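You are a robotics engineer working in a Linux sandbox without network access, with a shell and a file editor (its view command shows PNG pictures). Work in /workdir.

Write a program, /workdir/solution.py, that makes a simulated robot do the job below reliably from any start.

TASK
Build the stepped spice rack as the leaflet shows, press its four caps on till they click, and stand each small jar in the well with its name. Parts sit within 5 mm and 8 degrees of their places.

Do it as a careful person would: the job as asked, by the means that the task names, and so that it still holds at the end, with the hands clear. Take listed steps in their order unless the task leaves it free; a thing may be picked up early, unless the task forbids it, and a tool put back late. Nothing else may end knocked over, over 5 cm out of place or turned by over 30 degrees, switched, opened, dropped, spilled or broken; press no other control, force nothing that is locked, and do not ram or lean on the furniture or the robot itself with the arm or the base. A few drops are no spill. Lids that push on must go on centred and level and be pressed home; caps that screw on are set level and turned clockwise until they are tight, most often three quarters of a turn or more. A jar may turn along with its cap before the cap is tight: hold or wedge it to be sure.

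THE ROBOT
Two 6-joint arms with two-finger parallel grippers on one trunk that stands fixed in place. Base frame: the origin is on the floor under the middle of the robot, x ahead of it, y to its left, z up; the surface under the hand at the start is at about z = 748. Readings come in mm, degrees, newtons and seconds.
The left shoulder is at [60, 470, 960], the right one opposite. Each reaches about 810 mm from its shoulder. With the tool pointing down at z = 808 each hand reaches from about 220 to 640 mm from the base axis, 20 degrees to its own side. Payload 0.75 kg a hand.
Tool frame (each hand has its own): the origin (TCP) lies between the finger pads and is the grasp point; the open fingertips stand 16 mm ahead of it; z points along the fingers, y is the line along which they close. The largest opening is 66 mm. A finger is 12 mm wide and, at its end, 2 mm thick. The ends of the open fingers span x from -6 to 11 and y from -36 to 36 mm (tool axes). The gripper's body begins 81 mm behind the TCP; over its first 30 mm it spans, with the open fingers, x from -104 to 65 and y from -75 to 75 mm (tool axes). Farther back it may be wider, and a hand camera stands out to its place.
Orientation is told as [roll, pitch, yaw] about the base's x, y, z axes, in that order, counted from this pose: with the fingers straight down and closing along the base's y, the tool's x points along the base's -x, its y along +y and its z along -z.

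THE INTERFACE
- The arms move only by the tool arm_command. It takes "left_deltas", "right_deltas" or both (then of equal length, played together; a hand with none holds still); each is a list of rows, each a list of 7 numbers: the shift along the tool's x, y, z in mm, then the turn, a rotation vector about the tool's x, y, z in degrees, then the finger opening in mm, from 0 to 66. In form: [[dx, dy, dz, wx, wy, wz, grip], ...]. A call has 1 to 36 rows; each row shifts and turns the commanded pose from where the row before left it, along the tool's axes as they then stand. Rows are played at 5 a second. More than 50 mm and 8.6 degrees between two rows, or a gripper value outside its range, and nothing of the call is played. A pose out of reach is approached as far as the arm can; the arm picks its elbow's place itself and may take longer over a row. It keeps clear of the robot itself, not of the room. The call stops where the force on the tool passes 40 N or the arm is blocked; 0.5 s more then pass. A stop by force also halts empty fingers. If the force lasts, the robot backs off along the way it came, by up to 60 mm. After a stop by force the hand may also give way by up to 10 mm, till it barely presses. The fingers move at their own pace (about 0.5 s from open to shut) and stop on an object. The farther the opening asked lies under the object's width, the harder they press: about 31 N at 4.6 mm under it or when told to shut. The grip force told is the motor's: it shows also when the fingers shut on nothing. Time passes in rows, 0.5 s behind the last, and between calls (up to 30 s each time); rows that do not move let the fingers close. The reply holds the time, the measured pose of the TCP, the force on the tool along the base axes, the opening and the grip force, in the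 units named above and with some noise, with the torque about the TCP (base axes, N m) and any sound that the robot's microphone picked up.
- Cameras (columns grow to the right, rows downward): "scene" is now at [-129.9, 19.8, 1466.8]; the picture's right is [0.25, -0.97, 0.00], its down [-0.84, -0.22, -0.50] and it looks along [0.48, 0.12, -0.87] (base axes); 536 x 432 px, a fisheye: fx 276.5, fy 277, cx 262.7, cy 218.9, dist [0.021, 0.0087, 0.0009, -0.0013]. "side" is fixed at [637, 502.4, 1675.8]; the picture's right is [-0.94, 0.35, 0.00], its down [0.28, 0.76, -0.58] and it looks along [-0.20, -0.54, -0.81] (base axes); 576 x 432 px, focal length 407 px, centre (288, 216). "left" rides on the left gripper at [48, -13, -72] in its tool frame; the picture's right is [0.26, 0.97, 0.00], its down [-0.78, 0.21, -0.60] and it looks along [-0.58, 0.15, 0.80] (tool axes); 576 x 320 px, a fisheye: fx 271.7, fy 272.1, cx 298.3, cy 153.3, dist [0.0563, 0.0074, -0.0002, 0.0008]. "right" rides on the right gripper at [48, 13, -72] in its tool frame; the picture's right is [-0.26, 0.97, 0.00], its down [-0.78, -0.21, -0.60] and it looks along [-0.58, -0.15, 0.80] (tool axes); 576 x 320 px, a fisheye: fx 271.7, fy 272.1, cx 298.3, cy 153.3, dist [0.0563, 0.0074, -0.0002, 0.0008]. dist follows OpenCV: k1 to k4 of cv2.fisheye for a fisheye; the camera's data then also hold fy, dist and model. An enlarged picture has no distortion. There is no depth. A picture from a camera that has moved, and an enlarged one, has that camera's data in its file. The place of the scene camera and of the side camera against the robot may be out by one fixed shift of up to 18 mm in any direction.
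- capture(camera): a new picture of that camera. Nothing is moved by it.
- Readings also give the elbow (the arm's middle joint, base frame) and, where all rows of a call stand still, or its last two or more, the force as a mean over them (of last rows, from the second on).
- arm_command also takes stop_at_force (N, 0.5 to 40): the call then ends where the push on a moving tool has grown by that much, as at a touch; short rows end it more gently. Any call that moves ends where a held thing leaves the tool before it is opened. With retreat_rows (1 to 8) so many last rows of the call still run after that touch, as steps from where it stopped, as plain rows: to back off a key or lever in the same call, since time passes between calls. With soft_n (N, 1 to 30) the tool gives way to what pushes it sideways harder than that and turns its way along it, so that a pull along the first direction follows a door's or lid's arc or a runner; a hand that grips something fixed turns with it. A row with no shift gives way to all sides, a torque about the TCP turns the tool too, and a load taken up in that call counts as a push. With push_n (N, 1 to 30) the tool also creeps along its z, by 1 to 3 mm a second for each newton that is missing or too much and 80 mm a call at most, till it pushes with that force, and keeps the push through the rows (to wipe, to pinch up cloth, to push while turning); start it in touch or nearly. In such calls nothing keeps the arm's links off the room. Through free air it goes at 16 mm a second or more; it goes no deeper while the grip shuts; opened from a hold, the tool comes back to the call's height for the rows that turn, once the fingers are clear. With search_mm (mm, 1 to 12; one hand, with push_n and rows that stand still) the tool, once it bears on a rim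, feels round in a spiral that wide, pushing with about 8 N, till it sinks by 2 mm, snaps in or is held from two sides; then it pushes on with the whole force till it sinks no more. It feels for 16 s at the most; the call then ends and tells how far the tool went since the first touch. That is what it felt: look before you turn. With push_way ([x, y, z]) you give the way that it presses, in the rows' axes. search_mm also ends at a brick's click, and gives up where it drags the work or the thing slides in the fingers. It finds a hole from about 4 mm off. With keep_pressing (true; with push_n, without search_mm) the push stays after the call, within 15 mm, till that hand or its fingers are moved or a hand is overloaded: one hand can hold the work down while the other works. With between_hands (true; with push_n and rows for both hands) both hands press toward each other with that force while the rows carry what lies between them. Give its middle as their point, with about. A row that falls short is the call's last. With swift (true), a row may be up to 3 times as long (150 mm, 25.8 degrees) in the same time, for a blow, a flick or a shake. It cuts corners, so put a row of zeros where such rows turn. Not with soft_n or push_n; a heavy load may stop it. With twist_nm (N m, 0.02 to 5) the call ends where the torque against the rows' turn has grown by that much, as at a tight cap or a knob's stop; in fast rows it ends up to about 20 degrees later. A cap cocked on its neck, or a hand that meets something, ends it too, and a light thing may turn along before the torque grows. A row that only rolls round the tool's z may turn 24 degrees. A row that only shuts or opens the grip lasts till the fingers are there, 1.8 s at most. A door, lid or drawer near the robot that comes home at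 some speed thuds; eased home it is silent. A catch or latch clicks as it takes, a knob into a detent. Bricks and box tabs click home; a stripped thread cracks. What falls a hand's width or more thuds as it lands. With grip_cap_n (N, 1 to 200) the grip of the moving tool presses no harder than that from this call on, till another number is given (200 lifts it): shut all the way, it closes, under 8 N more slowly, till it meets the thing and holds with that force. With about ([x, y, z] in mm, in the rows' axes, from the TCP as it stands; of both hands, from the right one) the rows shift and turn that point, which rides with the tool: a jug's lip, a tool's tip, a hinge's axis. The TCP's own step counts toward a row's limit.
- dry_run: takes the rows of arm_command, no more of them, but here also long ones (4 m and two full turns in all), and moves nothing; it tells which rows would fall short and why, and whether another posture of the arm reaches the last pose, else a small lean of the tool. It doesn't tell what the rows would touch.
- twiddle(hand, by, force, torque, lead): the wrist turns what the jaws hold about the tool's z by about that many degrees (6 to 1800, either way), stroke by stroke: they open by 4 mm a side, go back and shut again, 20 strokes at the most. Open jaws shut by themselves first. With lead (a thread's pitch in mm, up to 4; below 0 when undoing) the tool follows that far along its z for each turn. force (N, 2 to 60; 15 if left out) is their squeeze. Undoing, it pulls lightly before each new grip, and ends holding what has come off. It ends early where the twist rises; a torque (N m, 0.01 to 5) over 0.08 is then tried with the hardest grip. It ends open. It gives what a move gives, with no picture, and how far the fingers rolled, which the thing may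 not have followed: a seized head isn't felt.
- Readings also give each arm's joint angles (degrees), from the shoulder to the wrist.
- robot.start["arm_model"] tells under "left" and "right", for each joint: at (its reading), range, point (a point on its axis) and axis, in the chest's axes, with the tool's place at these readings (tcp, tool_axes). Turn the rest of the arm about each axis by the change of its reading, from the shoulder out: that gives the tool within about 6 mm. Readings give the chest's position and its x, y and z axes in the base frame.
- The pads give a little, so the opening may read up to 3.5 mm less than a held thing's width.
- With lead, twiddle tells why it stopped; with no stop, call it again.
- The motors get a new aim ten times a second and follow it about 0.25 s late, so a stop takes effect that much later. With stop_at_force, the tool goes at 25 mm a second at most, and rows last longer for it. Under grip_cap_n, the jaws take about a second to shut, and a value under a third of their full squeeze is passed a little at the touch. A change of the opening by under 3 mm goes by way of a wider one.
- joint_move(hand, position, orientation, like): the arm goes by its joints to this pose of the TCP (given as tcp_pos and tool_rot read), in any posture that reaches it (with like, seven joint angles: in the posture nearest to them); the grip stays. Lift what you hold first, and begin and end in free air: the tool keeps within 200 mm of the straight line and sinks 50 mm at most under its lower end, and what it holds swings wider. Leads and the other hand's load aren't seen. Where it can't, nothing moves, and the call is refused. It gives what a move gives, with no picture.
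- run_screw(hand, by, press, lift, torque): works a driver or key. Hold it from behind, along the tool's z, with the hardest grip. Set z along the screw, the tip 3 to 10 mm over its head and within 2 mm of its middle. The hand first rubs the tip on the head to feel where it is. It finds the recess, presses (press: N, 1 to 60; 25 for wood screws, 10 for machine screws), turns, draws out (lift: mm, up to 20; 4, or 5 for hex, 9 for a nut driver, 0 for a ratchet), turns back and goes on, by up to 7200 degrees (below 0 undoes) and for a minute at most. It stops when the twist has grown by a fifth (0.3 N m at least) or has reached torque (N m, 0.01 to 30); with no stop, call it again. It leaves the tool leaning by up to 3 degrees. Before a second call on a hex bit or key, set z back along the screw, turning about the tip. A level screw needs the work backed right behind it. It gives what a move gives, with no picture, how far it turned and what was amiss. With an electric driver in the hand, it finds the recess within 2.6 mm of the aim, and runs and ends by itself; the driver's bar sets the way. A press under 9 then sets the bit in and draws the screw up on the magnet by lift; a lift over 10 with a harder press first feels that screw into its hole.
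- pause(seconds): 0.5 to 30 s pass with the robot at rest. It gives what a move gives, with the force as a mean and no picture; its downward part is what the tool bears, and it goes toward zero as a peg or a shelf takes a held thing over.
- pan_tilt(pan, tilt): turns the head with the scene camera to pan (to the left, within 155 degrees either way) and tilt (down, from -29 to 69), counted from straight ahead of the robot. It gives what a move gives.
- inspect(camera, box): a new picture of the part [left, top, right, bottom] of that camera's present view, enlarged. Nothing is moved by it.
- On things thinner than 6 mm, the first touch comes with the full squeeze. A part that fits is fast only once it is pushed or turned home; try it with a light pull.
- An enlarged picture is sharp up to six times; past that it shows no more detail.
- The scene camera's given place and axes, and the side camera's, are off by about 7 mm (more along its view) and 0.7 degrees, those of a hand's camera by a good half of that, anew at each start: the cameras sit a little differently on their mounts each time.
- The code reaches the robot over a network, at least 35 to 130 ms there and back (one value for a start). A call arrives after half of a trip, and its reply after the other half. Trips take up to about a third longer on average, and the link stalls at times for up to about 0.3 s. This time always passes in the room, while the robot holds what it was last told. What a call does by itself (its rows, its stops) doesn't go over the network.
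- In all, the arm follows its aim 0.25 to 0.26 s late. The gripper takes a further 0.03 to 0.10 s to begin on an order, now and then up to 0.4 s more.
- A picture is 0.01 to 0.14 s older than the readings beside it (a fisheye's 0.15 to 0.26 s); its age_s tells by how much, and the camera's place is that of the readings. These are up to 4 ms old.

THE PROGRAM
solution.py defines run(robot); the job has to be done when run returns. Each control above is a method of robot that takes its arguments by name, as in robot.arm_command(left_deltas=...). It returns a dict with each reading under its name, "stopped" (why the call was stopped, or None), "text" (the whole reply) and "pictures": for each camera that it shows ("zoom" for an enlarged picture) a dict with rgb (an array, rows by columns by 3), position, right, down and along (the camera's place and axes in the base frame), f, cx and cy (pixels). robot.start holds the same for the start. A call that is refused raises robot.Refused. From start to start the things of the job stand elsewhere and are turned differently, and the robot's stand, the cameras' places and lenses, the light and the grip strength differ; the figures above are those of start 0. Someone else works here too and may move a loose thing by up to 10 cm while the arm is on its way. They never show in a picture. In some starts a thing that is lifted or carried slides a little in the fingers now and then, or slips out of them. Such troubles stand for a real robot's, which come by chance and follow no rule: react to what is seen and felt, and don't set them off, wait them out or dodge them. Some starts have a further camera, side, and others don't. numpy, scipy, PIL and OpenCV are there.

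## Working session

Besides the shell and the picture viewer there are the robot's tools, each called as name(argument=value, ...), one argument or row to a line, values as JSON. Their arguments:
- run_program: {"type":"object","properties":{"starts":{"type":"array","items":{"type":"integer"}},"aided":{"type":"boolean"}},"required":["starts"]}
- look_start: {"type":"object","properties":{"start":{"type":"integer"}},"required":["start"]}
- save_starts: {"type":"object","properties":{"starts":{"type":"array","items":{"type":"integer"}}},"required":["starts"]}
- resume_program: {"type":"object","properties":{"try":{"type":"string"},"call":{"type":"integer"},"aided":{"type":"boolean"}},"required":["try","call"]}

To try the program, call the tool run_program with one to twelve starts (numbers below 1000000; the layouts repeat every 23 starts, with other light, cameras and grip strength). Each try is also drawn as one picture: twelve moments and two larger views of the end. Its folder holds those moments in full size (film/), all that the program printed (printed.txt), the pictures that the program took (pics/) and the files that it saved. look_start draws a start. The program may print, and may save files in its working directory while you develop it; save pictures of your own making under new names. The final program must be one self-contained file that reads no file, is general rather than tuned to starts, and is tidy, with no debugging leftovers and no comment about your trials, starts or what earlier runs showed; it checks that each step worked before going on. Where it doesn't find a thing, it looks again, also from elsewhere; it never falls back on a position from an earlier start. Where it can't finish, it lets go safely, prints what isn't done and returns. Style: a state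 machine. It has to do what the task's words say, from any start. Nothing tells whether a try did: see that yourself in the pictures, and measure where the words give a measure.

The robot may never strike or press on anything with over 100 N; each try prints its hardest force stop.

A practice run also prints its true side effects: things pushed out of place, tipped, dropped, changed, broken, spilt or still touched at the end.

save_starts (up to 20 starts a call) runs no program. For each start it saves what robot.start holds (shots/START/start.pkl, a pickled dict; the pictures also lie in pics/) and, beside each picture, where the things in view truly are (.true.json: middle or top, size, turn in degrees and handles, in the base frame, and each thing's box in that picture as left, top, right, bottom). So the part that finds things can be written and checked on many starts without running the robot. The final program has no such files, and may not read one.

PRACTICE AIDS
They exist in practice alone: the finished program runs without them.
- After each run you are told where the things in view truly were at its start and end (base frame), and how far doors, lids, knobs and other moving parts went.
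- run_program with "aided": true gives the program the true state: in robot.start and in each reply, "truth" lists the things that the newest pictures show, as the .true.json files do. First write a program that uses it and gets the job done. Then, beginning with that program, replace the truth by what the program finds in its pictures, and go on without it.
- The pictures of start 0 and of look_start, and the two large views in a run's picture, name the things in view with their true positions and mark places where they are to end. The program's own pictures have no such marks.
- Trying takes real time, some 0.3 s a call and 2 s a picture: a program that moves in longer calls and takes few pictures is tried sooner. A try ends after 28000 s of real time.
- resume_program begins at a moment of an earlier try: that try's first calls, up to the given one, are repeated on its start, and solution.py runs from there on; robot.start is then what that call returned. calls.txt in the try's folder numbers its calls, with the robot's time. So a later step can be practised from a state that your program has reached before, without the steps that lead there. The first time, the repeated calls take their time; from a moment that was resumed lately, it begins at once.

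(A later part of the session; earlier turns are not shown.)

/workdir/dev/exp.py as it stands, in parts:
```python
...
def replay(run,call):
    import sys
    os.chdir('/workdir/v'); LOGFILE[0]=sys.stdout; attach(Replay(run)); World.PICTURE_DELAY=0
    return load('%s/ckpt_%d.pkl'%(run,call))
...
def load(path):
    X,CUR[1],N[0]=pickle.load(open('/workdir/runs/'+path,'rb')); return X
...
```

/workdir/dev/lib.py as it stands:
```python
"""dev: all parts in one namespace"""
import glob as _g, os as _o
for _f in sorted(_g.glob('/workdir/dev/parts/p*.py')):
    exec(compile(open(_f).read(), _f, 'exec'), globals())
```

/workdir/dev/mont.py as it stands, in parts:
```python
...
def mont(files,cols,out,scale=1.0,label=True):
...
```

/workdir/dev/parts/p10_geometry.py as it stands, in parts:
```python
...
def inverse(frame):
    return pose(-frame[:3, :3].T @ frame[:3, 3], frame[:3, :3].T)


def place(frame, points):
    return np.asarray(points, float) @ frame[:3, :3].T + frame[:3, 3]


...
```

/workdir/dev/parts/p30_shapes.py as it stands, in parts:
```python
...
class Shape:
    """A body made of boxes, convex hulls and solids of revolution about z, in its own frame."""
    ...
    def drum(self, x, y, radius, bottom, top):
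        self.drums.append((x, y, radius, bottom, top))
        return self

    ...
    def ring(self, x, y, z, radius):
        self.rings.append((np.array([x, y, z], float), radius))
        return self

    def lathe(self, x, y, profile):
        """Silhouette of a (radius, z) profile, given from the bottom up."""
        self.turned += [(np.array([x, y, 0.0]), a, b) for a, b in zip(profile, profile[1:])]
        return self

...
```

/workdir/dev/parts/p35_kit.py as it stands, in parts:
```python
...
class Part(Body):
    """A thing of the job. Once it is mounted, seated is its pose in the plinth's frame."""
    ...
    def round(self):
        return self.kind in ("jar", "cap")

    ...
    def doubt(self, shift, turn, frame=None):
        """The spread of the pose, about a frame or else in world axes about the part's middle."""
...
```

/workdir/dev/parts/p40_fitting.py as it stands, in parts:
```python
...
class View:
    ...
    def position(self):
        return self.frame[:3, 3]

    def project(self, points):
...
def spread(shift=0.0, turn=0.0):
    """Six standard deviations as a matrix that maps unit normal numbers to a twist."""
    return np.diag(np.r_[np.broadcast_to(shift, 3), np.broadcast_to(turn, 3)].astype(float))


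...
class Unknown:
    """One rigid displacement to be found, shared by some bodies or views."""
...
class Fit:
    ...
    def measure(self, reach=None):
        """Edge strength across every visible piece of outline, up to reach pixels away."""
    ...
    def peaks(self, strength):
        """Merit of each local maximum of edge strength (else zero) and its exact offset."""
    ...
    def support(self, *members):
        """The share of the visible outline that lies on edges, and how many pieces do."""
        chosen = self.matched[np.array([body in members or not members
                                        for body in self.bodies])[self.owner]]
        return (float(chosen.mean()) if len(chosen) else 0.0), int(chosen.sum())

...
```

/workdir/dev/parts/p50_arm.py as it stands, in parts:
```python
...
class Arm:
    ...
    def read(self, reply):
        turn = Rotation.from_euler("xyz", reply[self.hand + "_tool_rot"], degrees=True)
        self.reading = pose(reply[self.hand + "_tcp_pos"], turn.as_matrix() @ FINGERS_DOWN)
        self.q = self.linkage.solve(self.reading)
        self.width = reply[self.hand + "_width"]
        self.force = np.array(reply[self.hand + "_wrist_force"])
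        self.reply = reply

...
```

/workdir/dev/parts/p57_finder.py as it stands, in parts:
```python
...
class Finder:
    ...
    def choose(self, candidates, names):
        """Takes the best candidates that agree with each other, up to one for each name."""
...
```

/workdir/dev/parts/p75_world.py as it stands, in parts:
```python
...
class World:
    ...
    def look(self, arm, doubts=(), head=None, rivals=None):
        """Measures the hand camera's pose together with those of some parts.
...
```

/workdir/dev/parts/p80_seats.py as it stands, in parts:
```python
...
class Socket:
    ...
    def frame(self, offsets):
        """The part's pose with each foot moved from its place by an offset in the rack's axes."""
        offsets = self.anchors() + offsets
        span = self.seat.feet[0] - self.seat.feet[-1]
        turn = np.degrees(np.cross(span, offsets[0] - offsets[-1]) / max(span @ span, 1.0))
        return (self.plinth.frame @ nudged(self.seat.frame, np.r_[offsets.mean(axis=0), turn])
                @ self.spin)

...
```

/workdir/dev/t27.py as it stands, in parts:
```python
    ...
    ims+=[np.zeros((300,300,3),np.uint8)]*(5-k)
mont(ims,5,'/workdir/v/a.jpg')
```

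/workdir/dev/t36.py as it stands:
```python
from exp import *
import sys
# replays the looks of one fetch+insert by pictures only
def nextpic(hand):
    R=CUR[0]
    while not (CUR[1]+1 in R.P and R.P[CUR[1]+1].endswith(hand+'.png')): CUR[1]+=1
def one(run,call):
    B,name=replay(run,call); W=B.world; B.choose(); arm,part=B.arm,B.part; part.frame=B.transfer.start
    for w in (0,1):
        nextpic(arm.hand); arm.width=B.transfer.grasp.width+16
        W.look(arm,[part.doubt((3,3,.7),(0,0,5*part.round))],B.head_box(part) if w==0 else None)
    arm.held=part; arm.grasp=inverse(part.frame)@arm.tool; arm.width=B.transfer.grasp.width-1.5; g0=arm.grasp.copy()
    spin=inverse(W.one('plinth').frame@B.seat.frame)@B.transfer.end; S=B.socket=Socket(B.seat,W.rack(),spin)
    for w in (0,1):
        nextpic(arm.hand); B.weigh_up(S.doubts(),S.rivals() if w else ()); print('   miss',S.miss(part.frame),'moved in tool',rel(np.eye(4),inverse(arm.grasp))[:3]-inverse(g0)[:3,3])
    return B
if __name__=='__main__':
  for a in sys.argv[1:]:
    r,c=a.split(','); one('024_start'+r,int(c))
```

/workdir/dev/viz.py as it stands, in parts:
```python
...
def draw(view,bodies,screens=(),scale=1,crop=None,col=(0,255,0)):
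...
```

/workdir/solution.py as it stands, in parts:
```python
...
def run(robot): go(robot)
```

```bash
cd /workdir/dev; python3 - <<'E'
s=open('exp.py').read()
s=s.replace("    os.chdir('/workdir/v');","    sys.modules['__main__'].Refused=KeyError; os.chdir('/workdir/v');")
open('exp.py','w').write(s)
E
python3 t36.py 0,157 0,195 0,259 22,149 2>&1 | cut -c1-210
```

```text
STEP left cap of the light shelf cost 8.8 [('left', 489.0, 89.0)] grasp [-4.  0. 23.] tilt 40
   look 43 sup 0.86 216 | cap 0.62 15 w0.27 (0.3 0 -0.7 0 0 0) | cam (1.0 0.4 -0.9 0 0.2 -0.2)
   look 44 sup 0.89 145 | cap 0.88 21 w0.70 (0.3 -0.7 -0.2 0 0 0) | cam (-0.3 -0.2 -0.2 0 0 0)
   look 45 sup 0.72 160 | cap 0.59 10 w0.37 (0.6 1.4 0.8 0 1.4 0) | plinth 0.81 117 w0.73 (-0.4 0.3 0 0 0 0) | side 0.53 8 w0.49 (0.9 0.1 0 -0.3 0 0) | cam (0.1 0.1 -0.5 0.1 -0.3 0)
   miss [[ 1.96  1.86 32.83]] moved in tool [-1.31  1.39  2.59]
   look 46 sup 0.77 152 | cap 1.00 16 w1.00 (-0.7 0.1 -0.3 0.1 -3.4 0) | plinth 0.86 108 w0.82 (0.2 -0.9 0 0 0 -0.2) | side 0.00 0 w1.00 (0 0 0 0 0 0) | cam (0 -0.3 0.6 0 0.1 0)
   miss [[ 0.96 -0.9   7.35]] moved in tool [-2.16  1.51  3.72]
STEP left cap of the light shelf cost 5.5 [('left', 490.0, 88.0)] grasp [ 2.  0. 23.] tilt 10
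   look 55 sup 0.87 143 | cap 0.92 22 w0.86 (-0.3 0.1 -0.6 0 0 0) | cam (0 -0.8 0.1 0.3 0 0)
   look 56 sup 0.84 116 | cap 0.72 23 w0.44 (0 0 0.2 0 0 0) | cam (-0.3 0.1 -0.5 0.1 -0.1 0)
   look 57 sup 0.81 206 | cap 0.95 20 w0.83 (3.7 -0.5 -1.3 -0.5 -1.8 0) | plinth 0.87 115 w0.74 (0.7 0.8 0 0 0 0.3) | side 0.64 9 w0.58 (-0.1 -0.1 0 -0.1 0 0) | cam (0.1 0.8 -0.3 -0.6 -0.2 0)
   miss [[ 3.74  0.6  35.9 ]] moved in tool [-0.7   0.88 -0.72]
   look 58 sup 0.86 165 | cap 0.90 19 w0.75 (-0.4 0.4 -0.1 -1.0 -1.1 0) | plinth 0.96 85 w0.94 (0.2 0.3 0 0 0 0.1) | side 1.00 8 w1.00 (-0.1 0.1 0 -0.1 0 0) | cam (0.8 -0.5 0.7 0.1 0.2 0.1)
   miss [[1.45 0.24 2.45]] moved in tool [-1.12  0.96 -0.63]
STEP left cap of the dark shelf cost 5.8 [('left', 553.0, 91.0)] grasp [-2.  0. 23.] tilt 30
   look 71 sup 0.74 137 | cap 0.62 15 w0.40 (-0.8 -0.7 -1.1 0 0 0) | cam (-0.6 0.3 0.8 -0.1 -0.1 0)
   look 72 sup 0.80 138 | cap 0.92 22 w0.84 (-0.1 -0.4 0.1 0 0 0) | cam (-0.1 -0.2 -0.1 0 0.1 0)
   look 73 sup 0.89 269 | cap 0.71 15 w0.53 (0 -2.1 0.8 0.3 0.6 0) | plinth 0.93 215 w0.84 (-0.1 -0.9 0 0 0 -0.3) | side 0.87 26 w0.63 (-0.2 0.2 0 -0.2 0 0) | cam (0.2 0.4 0.3 -0.1 -0.2 0)
   miss [[ 3.67  2.55 35.88]] moved in tool [-2.19 -0.22  2.7 ]
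   look 74 sup 0.88 230 | cap 0.95 20 w0.84 (-0.8 1.1 0 -1.9 -1.1 0) | plinth 0.90 165 w0.71 (0.2 -0.8 0 0 0 0) | side 1.00 14 w1.00 (-0.5 0.4 0 0.5 0 0.1) | cam (0.8 0.1 -1.2 -0.3 0.1 -0.1)
   miss [[ 1.04 -1.54  6.87]] moved in tool [-2.3  -0.33  2.55]
STEP left cap of the light shelf cost 5.4 [('left', 491.0, 165.0)] grasp [ 2.  0. 23.] tilt 10
   look 41 sup 0.79 147 | cap 0.79 19 w0.70 (0 -1.5 -1.3 0 0 0) | cam (1.1 -0.1 -0.2 0.1 0.3 0.1)
   look 42 sup 0.82 88 | cap 0.75 24 w0.52 (0 0 -0.3 0 0 0) | cam (0.1 -0.1 0.1 0.1 0.2 0)
   look 43 sup 0.92 123 | cap 0.65 11 w0.42 (0.4 -0.7 -1.1 0.2 0.1 0) | plinth 0.97 89 w0.94 (0.4 0.2 0 0 0 0.2) | side 0.92 12 w0.89 (0 0.1 0 0.1 0 0) | cam (-0.1 -0.2 0.2 -0.3 0 -0.1)
   miss [[ 0.53  0.98 33.66]] moved in tool [-0.46 -0.97  0.82]
   look 44 sup 0.97 105 | cap 1.00 17 w1.00 (-2.0 -0.3 0.3 -0.3 -3.6 0) | plinth 0.96 67 w0.89 (0.1 -0.2 0 0 0 0.1) | side 1.00 7 w1.00 (0.1 0.1 0 0.1 0 -0.1) | cam (0 0 0.1 0.1 0.2 0)
   miss [[ 1.26  0.66 -0.25]] moved in tool [-1.15 -1.42  0.35]
```

```bash
cd /workdir/dev; cat > t37.py <<'E'
from t36 import *
import glob
S=[]
for s in (0,22,18,4):
  for f in sorted(glob.glob('/workdir/runs/024_start%d/ckpt_*.pkl'%s)):
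    B,name=replay('024_start%d'%s,int(f.split('_')[-1][:-4])); LOGFILE[0]=None
    if name!='choose' or B.choose()!=B.fetch or B.part.kind!='cap' or B.part.position[2]>765: continue
    W=B.world; arm,part=B.arm,B.part; part.frame=B.transfer.start
    for w in (0,1):
        nextpic(arm.hand); arm.width=34
        fit=W.look(arm,[part.doubt((3,3,0),(0,0,5))])
        if fit and not fit.doubted and fit.support()[1]>80: S.append((fit.views[0],part.frame.copy(),s,w))
pickle.dump(S,open('/workdir/data/caps.pkl','wb')); print(len(S))
E
python3 t37.py; cat > t38.py <<'E'
from exp import *
S=pickle.load(open('/workdir/data/caps.pkl','rb')); ims=[]
for v,F,s,w in S:
    e=place(inverse(F),v.position); el=math.degrees(math.atan2(e[2]-9,math.hypot(*e[:2])))
    if w==1 and len(ims)<6 and el<42:
        im=draw(v,[Part('cap',F)],scale=8); c=(v.project(place(F,(0,0,9)))*8).astype(int); im=im[c[1]-330:c[1]+330,c[0]-260:c[0]+260].copy()
        im=(255*(im/255.)**.6).astype(np.uint8); cv2.putText(im,'%d el %.0f'%(s,el),(5,20),0,.6,(0,0,255)); ims.append(im)
mont(ims[:3],3,'/workdir/v/a.jpg',.9)
E
python3 t38.py
```

```text
25
```

View /workdir/v/a.jpg

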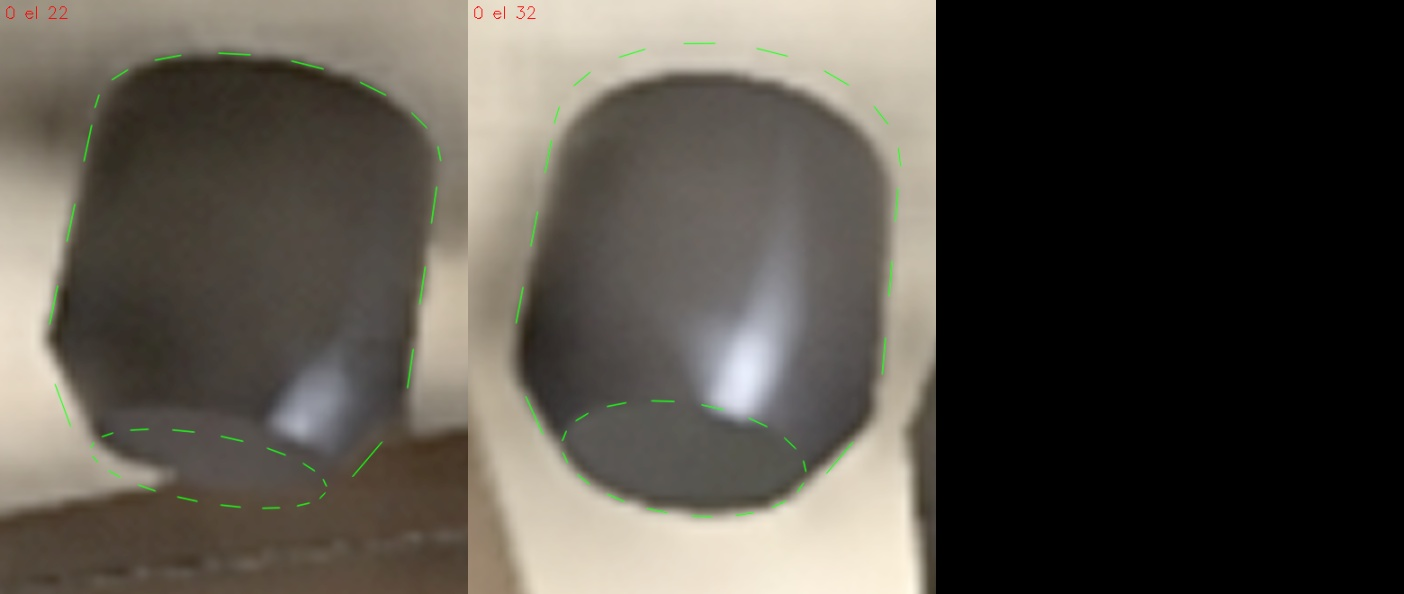

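```bash
cd /workdir/dev; grep -n "def ring" -A14 parts/p30_shapes.py; grep -n "def outline" -A42 parts/p30_shapes.py; cat > t39.py <<'E'
from exp import *
S=pickle.load(open('/workdir/data/caps.pkl','rb'))
def shape(R,H,crown,sh,R0):
    s=Shape().drum(0,0,R0,0,sh).drum(0,0,crown,0,H); s.ring(0,0,H,crown).ring(0,0,0,R0)
    return s.lathe(0,0,[(R0,0),(R,sh),(crown,H)])
def score(p):
    tot=0;n=0;dz=[];sup=[]
    for v,F,s,w in S:
        b=Part('cap',F.copy(),shape=shape(*p)); u=Unknown(b,spread((1.5,1.5,.4),0),b.middle); f=Fit([v],[b],[u]).run(0)
        sl,st=f.measure(6); m,o=f.peaks(st); tot+=(m*np.exp(-.5*(o/.5)**2)).max(1).mean(); dz.append(b.position[2]-round(b.position[2]/12-1/3)*12-4); sup.append(f.support()[0])
    return tot/len(S),np.mean(dz),np.mean(sup)
p=np.array([9,17,5.8,13,9.]); best=score(p); print(best)
for step in(.4,.2,.1):
  for it in range(2):
    for k in range(5):
        for d in(step,-step):
            q=p.copy();q[k]+=d; r=score(q)
            if r[0]>best[0]: p,best=q,r; break
  print(p,np.round(best,3))
E
python3 t39.py
```

```text
43:    def ring(self, x, y, z, radius):
44-        self.rings.append((np.array([x, y, z], float), radius))
45-        return self
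46-
47-    def lathe(self, x, y, profile):
48-        """Silhouette of a (radius, z) profile, given from the bottom up."""
49-        self.turned += [(np.array([x, y, 0.0]), a, b) for a, b in zip(profile, profile[1:])]
50-        return self
51-
52-    def corners(self):
53-        """For each box and drum, points whose hull it is."""
54-        angle = np.arange(12) * math.pi / 6
55-        circle = np.c_[np.cos(angle), np.sin(angle), np.zeros(12)]
56-        found = [np.array(list(itertools.product(*zip(low, high)))) for low, high in self.boxes]
57-        return found + [np.vstack([radius * circle + (x, y, z) for z in ends])
69:    def outline(self, eye, focal, pitch):
70-        """Points about pitch pixels apart on all edges, and half the edge piece at each."""
71-        lines = list(self.lines)
72-        for centre, (r0, z0), (r1, z1) in self.turned:
73-            seen = eye - centre
74-            distance = math.hypot(seen[0], seen[1])
75-            facing = (r0 + (seen[2] - z0) * (r1 - r0) / (z1 - z0)) / max(distance, 1e-6)
76-            if abs(facing) < 1.0:
77-                for side in (-1.0, 1.0):
78-                    angle = math.atan2(seen[1], seen[0]) + side * math.acos(facing)
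79-                    out = np.array([math.cos(angle), math.sin(angle), 0.0])
80-                    lines.append((centre + r0 * out + z0 * UP, centre + r1 * out + z1 * UP))
81-        points, halves = [np.zeros((0, 3))], [np.zeros((0, 3))]
82-        if lines:
83-            starts, ends = np.array(lines).transpose(1, 0, 2)
84-            away = np.linalg.norm(np.linspace(starts, ends, 3) - eye, axis=2).mean(axis=0)
85-            pixels = np.linalg.norm(ends - starts, axis=1) * focal / away
86-            counts = np.clip(np.rint(pixels / pitch), 1, 60).astype(int)
87-            pieces = np.repeat((ends - starts) / counts[:, None], counts, axis=0)
88-            number = np.arange(len(pieces)) - np.repeat(np.cumsum(counts) - counts, counts)
89-            points.append(np.repeat(starts, counts, axis=0) + (number[:, None] + 0.5) * pieces)
90-            halves.append(0.38 * pieces)
91-        for centre, radius in self.rings:
92-            pixels = radius * focal / length(centre - eye)
93-            count = int(np.clip(2 * math.pi * pixels / pitch, 10 + 6 * (pixels > 16.0), 48))
94-            angle = np.arange(count) * 2 * math.pi / count
95-            out = np.c_[np.cos(angle), np.sin(angle), np.zeros(count)]
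96-            half = radius * min(2.4 / count, math.sqrt(0.5 / pixels))
97-            points.append(centre + radius * out)
98-            halves.append(out[:, (1, 0, 2)] * (-half, half, 0.0))
99-        return np.vstack(points), np.vstack(halves)
100-
101-    def blocks(self, eye, points, margin):
102-        """Whether the solids, grown by margin, cut each sight line from the eye to a point."""
103-        ray = points - eye
104-        ray = np.where(np.abs(ray) < 1e-9, 1e-9, ray)
105-        hit = np.zeros(len(points), bool)
106-        for low, high in self.boxes:
107-            t0, t1 = (low - margin - eye) / ray, (high + margin - eye) / ray
108-            enter, leave = np.minimum(t0, t1).max(axis=1), np.maximum(t0, t1).min(axis=1)
109-            hit |= (enter < leave) & (enter < 1.0) & (leave > 0.0)
110-        for faces in self.hulls:
111-            rate = ray @ faces[:, :3].T + 1e-12
(np.float64(0.5740338945429719), np.float64(-0.5890463340770475), np.float64(0.0))
[ 9.  16.6  6.2 12.2  9. ] [ 0.67 -0.63  0.  ]
[ 9.  16.8  6.  12.6  8.8] [ 0.71 -0.43  0.  ]
[ 9.1 16.9  6.1 12.6  8.8] [ 0.72 -0.61  0.  ]
```

```bash
cd /workdir; ls dev dev/parts; wc -l dev/parts/*.py
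```

```text
dev:
__pycache__
cam22.pkl
crop.py
data.py
exp.py
kitparam.py
lg.sh
lib.py
lst.py
mont.py
par.sh
parts
plot.py
raw.py
sub.py
t1.py
t10.py
t11.py
t12.py
t13.py
t14.py
t15.py
t16.py
t17.py
t18.py
t19.py
t2.py
t20.py
t21.py
t22.py
t23.py
t24.py
t25.py
t26.py
t27.py
t28.py
t29.py
t3.py
t30.py
t31.py
t32.py
t33.py
t34.py
t35.py
t36.py
t37.py
t38.py
t39.py
t4.py
t5.py
t6.py
t6b.py
t7.py
t8.py
t9.py
views.pkl
viz.py

dev/parts:
p10_geometry.py
p20_kinematics.py
p30_shapes.py
p35_kit.py
p40_fitting.py
p45_gripper.py
p50_arm.py
p55_plan.py
p57_finder.py
p70_planning.py
p75_world.py
p80_seats.py
p90_machine.py
   108 dev/parts/p10_geometry.py
    94 dev/parts/p20_kinematics.py
   150 dev/parts/p30_shapes.py
   145 dev/parts/p35_kit.py
   277 dev/parts/p40_fitting.py
    43 dev/parts/p45_gripper.py
   261 dev/parts/p50_arm.py
    97 dev/parts/p55_plan.py
   252 dev/parts/p57_finder.py
   255 dev/parts/p70_planning.py
   290 dev/parts/p75_world.py
   119 dev/parts/p80_seats.py
   292 dev/parts/p90_machine.py
  2383 total
```

```bash
cd /workdir/dev/parts; cat p90_machine.py
```

```text
# ----------------------------------------------------------------------------------------------
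# The state machine
# ----------------------------------------------------------------------------------------------

class Builder:
    """Each state does one piece of the work, checks it, and returns the state that follows."""

    LOOKOUTS = ((30, 60), (-60, 130), (-90, 20), (-70, 290), (80, 300), (-60, 450), (100, 450),
                (170, 300))

    def __init__(self, robot):
        self.world = World(robot)
        self.seats = leaflet_seats()
        self.seat = self.part = self.transfer = self.socket = None
        self.tries = collections.Counter()

    def run(self, state):
        while state:
            self.checkpoint(state)  # DEV
            try:
                state = state()
            except Bumped as bump:
                log("  BUMPED", bump)
                state = self.recover

    def checkpoint(self, state):  # DEV
        pass  # DEV

    def again(self, what, limit):
        """Counts a try at something for the present seat; false once there have been too many."""
        self.tries[self.seat, what] += 1
        return self.tries[self.seat, what] <= limit

    @property
    def arm(self):
        return self.transfer.arm

    def head_box(self, part):
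        """What the head camera is to see of a part too long for the hand camera."""
        return None if part.round else (part.middle, 0.62 * length(np.subtract(*part.shape.bounds())))

    def lookouts(self, arm):
        return place(self.world.one("board").frame, [(x, y * arm.side, 0) for x, y in self.LOOKOUTS])

    # Finding things

    def survey(self):
        """Finds the parts with the head camera, and calibrates both arms against them."""
        world = self.world
        tiles = world.survey()
        if tiles is None or world.missing("plinth"):
            return self.survey if self.again("survey", 2) else self.finish
        views = [view for arm in world.arms for view in world.calibrate(arm, self.lookouts(arm))]
        world.review(tiles, views)
        if any(world.missing(kind) for kind in STOCK):
            world.sift(views, tiles + views)
        if not (world.find_front(tiles) or world.find_front(views)):
            return self.survey if self.again("survey", 2) else self.finish
        log("missing", {k: world.missing(k) for k in STOCK if world.missing(k)})
        return self.choose

    def search(self):
        """Looks for missing parts with the head camera, then from over the bench."""
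        world = self.world
        if not self.again("search", 4):
            return self.finish
        for arm in world.arms:
            world.transit(arm, arm.parking)
        tiles = world.screened(world.head.tiles())
        world.discover(tiles)
        for arm in world.arms:
            for spot in self.lookouts(arm):
                if self.seat.name not in world.missing(self.seat.kind):
                    return self.choose
                views = world.calibrate(arm, [spot])
                world.sift(views, views + tiles)
        return self.choose

    # Bringing a part

    def choose(self):
        """Takes the next step of the leaflet and plans how a part gets there."""
        world = self.world
        self.seat = next((seat for seat in self.seats if seat.part is None), None)
        if self.unclicked() and (self.seat is None or self.seat.kind in ("cap", "rail")):
            return self.press
        if self.seat is None:
            return self.finish
        goal = world.one("plinth").frame @ self.seat.frame
        parts = [part for part in world.loose() if part.name == self.seat.name]
        if not parts:
            return self.search
        routes = [(route, part) for part in parts
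                  if (route := Planner(world.arms, part, world.obstacles(part)).route(goal))]
        if not routes or not self.again("fetch", 12):
            return self.finish
        route, self.part = min(routes, key=lambda entry: entry[0][0].cost)
        self.transfer = route[0]
        log("STEP", self.seat.words, "cost %.1f" % route[0].cost, [(t.arm.hand, *np.round(t.end[:2, 3]).tolist()) for t in route], "grasp", np.round(self.transfer.grasp.tool[:3, 3]), "tilt %.0f" % (180 - lean_of(route[-1].end @ route[-1].grasp.tool)))
        return self.fetch

    def fetch(self):
        """Goes to the part, makes sure that it is still there, and takes it."""
        world, arm, part, grasp = self.world, self.arm, self.part, self.transfer.grasp
        part.frame = self.transfer.start
        tool = part.frame @ grasp.tool
        opening = Terrain(world.obstacles(part)).opening(tool, grasp.width)
        rises = np.arange(25.0, 120.0, 5.0)
        tools = np.array([shifted(tool, rise * UP) for rise in rises])
        rise = rises[np.argmax(Terrain([part]).finger_gap(tools, opening, 14.0) > 10.0)]
        world.transit(arm, arm.lifted(tool, rise), opening)
        slack = {"rail": (2.5, 6.0, 0.7), "shelf": (3.0, 3.0, 1.5)}.get(part.kind, (3.0, 3.0, 0.7))
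        doubt = part.doubt(slack, (0.5, 3.0 * (part.kind == "shelf"), 1.5), part.frame)
        if part.round:
            doubt = part.doubt((3.0, 3.0, 0.7), (0.0, 0.0, 5.0))
        fit = world.look(arm, [doubt], self.head_box(part))
        if not fit or fit.doubted:
            return self.lose
        if world.refresh(fit.views[0], [other for other in world.loose() if other is not part
                                        and other.shape.distance(place(inverse(other.frame), tool[None, :3, 3]))[0] < 70.0]):
            return self.search
        if length(part.frame[:3, 3] - self.transfer.start[:3, 3]) > 6.0:
            return self.choose
        tool = part.frame @ grasp.tool
        arm.column(tool, rise, 0.0)
        fit = world.look(arm, [part.doubt((1.0, 1.0, 0.3), (0.0, 0.0, 0.7))])
        if not fit or fit.doubted:
            arm.column(tool, 0.0, rise)
            return self.lose
        tool = part.frame @ grasp.tool
        log("  before closing", twist_between(np.eye(4), inverse(tool) @ arm.tool))
        if length(twist_between(tool, arm.tool)[:3]) > 2.0:
            arm.slide([tool] * 2)
        offset = twist_between(np.eye(4), inverse(tool) @ arm.tool)
        arm.grip(0.0)
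        log("  width", arm.width)
        if not -5.0 < arm.width - grasp.width < 2.5:
            arm.grip(opening)
            arm.column(tool, 0.0, rise)
            return self.lose
        arm.held = part
        arm.grasp = grasp.tool @ nudged(np.eye(4), offset * (1, 0, 1, 0, 1, 0))
        arm.column(arm.tool, 0.0, 30.0)
        return self.carry

    def lose(self):
        """The part is not where it was thought to be."""
        self.world.parts.remove(self.part)
        return self.search

    def weigh_up(self, doubts=(), rivals=(), wide=True):
        """Measures how the part sits in the fingers; false if that cannot be seen."""
        arm, part = self.arm, self.part
        part.frame = arm.load
        shift, turn = ((2.0, 0.7, 1.5), (1.0, 2.5, 1.0)) if wide else (0.3, (0.2, 0.3, 0.2))
        slid = [shifted(part.frame, -depth * UP) for depth in (6.0, 12.0, 20.0)]
        fit = self.world.look(arm, [part.doubt(shift, turn, arm.tool @ pose(FINGERTIP)), *doubts],
                              self.head_box(part), (part, [*rivals, *slid]))
        return bool(fit) and not any(group in fit.doubted for group in ([part], self.world.rack()))

    def carry(self):
        """Takes the part to over its seat, or puts it down where it can be taken anew."""
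        world, arm, end = self.world, self.arm, self.transfer.end
        rise = 25.0 + self.transfer.final * ENTRY[self.part.kind]
        world.transit(arm, arm.lifted(end @ arm.grasp, rise))
        if self.transfer.final:
            spin = inverse(world.one("plinth").frame @ self.seat.frame) @ end
            self.socket = Socket(self.seat, world.rack(), spin)
            return self.insert
        if not self.weigh_up():
            return self.recover
        arm.column(end @ arm.grasp, rise, -1.0)
        self.let_go()
        fit = world.look(arm, [self.part.doubt((2.0, 2.0, 0.5), (0.5, 0.5, 2.0))])
        return self.choose if fit and not fit.doubted else self.lose

    def let_go(self):
        arm, part = self.arm, self.part
        tool = arm.tool
        arm.relax()
        part.frame = arm.load
        arm.held = None
        arm.grip(Terrain(self.world.obstacles(part)).opening(tool, self.transfer.grasp.width))
        arm.column(tool, 0.0, 35.0)

    # Mounting it

    def insert(self):
        """Lines the part up over its seat by sight, and works it in."""
        arm, part, socket = self.arm, self.part, self.socket
        if not self.again(self.transfer, 4) or not self.weigh_up(socket.doubts()):
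            return self.recover
        hovers = [socket.over(socket.hover(first)) @ arm.grasp for first in range(len(FEET[part.kind]))]
        first = int(np.argmin([strain(arm.calibration.joints(tool)) + 0.002 * (
            place(inverse(tool), place(socket.plinth.frame, foot))[0])
            for tool, foot in zip(hovers, self.seat.feet)]))
        for _ in range(2):
            arm.go(hovers[first])
            miss = socket.miss(arm.load)
            log("  hover miss", first, (miss - np.multiply.outer(socket.hover(first), UP)).round(1).tolist())
            if np.abs(miss[first, :2]).max() < 0.8:
                break
        arm.slide([socket.frame(offsets) @ arm.grasp for offsets in socket.way_in(first)])
        log("  felt", socket.miss(arm.load).round(1).tolist())
        seen = self.weigh_up(socket.doubts(), socket.rivals())
        miss = socket.miss(part.frame)
        log("  IN?", seen, miss.round(1).tolist())
        if (not seen or np.abs(miss[:, :2]).max() > 2.5
                or miss[:, 2].max() > TRIED_AT[part.kind] + (4.5 if part.kind == "cap" else 3.0)):
            arm.column(arm.tool, 0.0, socket.entry - TRIED_AT[part.kind] + 14.0)
            return self.insert
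        if TRIED_AT[part.kind]:
            heights = np.linspace(TRIED_AT[part.kind], -1.5, round(TRIED_AT[part.kind] / 3) + 2)
            arm.slide([socket.over(height) @ arm.grasp for height in heights[1:]])
            log("  sunk", socket.miss(arm.load).round(1).tolist())
        return self.release

    def unclicked(self):
        """How many of the mounted caps have not clicked, or have come off again."""
        sounds = self.world.robot.sounds
        return sum(part.kind == "cap" for part in self.world.rack()) - sounds["snap"] + sounds["pop"]

    def press(self):
        """Presses a cap with shut fingertips until it clicks; the caps take turns, newest first."""
        world = self.world
        seats = [seat for seat in reversed(self.seats) if seat.kind == "cap" and seat.part]
        seat = seats[self.tries[self.seat, "press"] % len(seats)]
        cap = seat.part
        self.transfer = Planner(world.arms, cap, world.obstacles(cap), PRESSES).easiest([cap.frame])
        if not self.transfer or not self.again("press", 2 * len(seats)):
            return self.finish
        log("PRESS", seat.words, self.arm.hand, self.transfer.cost, dict(world.robot.sounds))
        arm, touch = self.arm, inverse(cap.frame) @ self.transfer.start @ self.transfer.grasp.tool
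        world.transit(arm, arm.lifted(cap.frame @ touch, 22.0), 0.0)
        socket = Socket(seat, world.rack(), inverse(seat.frame) @ cap.seated)
        fit = world.look(arm, socket.doubts())
        if not fit or world.rack() in fit.doubted:
            return self.recover
        tool = socket.over(0.0) @ touch
        arm.go(shifted(tool, 6.0 * UP))
        snaps = world.robot.sounds["snap"]
        for force in (6.0, 13.0, 20.0, 28.0):
            arm.slide([tool] * 2, -force * UP)
            log("  press", force, (arm.tool - tool)[:3, 3], arm.force)
            if world.robot.sounds["snap"] > snaps:
                break
        arm.column(tool, 0.0, 25.0)
        return self.choose

    def release(self):
        """Lets go and sees whether the part stays in its place."""
        part, socket = self.part, self.socket
        self.let_go()
        part.frame = socket.over(0.0)
        fit = self.world.look(self.arm, [part.doubt(1.0, 0.7), *socket.doubts()],
                              self.head_box(part), (part, socket.rivals()[1:]))
        if not fit or [part] in fit.doubted:
            return self.lose
        log("  STAYS", socket.miss(part.frame).round(1).tolist())
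        if np.abs(socket.miss(part.frame)).max() < (4.5 if part.kind == "cap" else 2.8):
            self.seat.part, part.seated = part, self.seat.frame @ socket.spin
        return self.choose

    # Troubles, and the end

    def recover(self):
        """Backs off after something unforeseen; a part still held is put down to be taken anew."""
        world = self.world
        if not self.transfer or not self.again("recover", 6):
            return self.finish
        arm, part = self.arm, self.arm.held
        arm.relax()
        if part and arm.width < self.transfer.grasp.width - 6.0:
            arm.held = None
            world.parts.remove(part)
        arm.column(arm.tool, 0.0, 35.0)
        if not arm.held:
            return self.choose
        planner = Planner([arm], part, world.obstacles(part),
                          [Grasp(arm.grasp, self.transfer.grasp.width, 0.0)])
        places = sorted(planner.free_places()[:-1], key=lambda frame: length(frame[:3, 3] - part.position))
        self.transfer = planner.easiest(places) or self.transfer
        return self.finish if self.transfer.final else self.carry

    def finish(self):
        undone = [seat.words for seat in self.seats if seat.part is None]
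        print("Not done: " + ", ".join(undone) if undone else "The rack is built and filled.")


def run(robot):
    builder = Builder(robot)
    builder.run(builder.survey)
```

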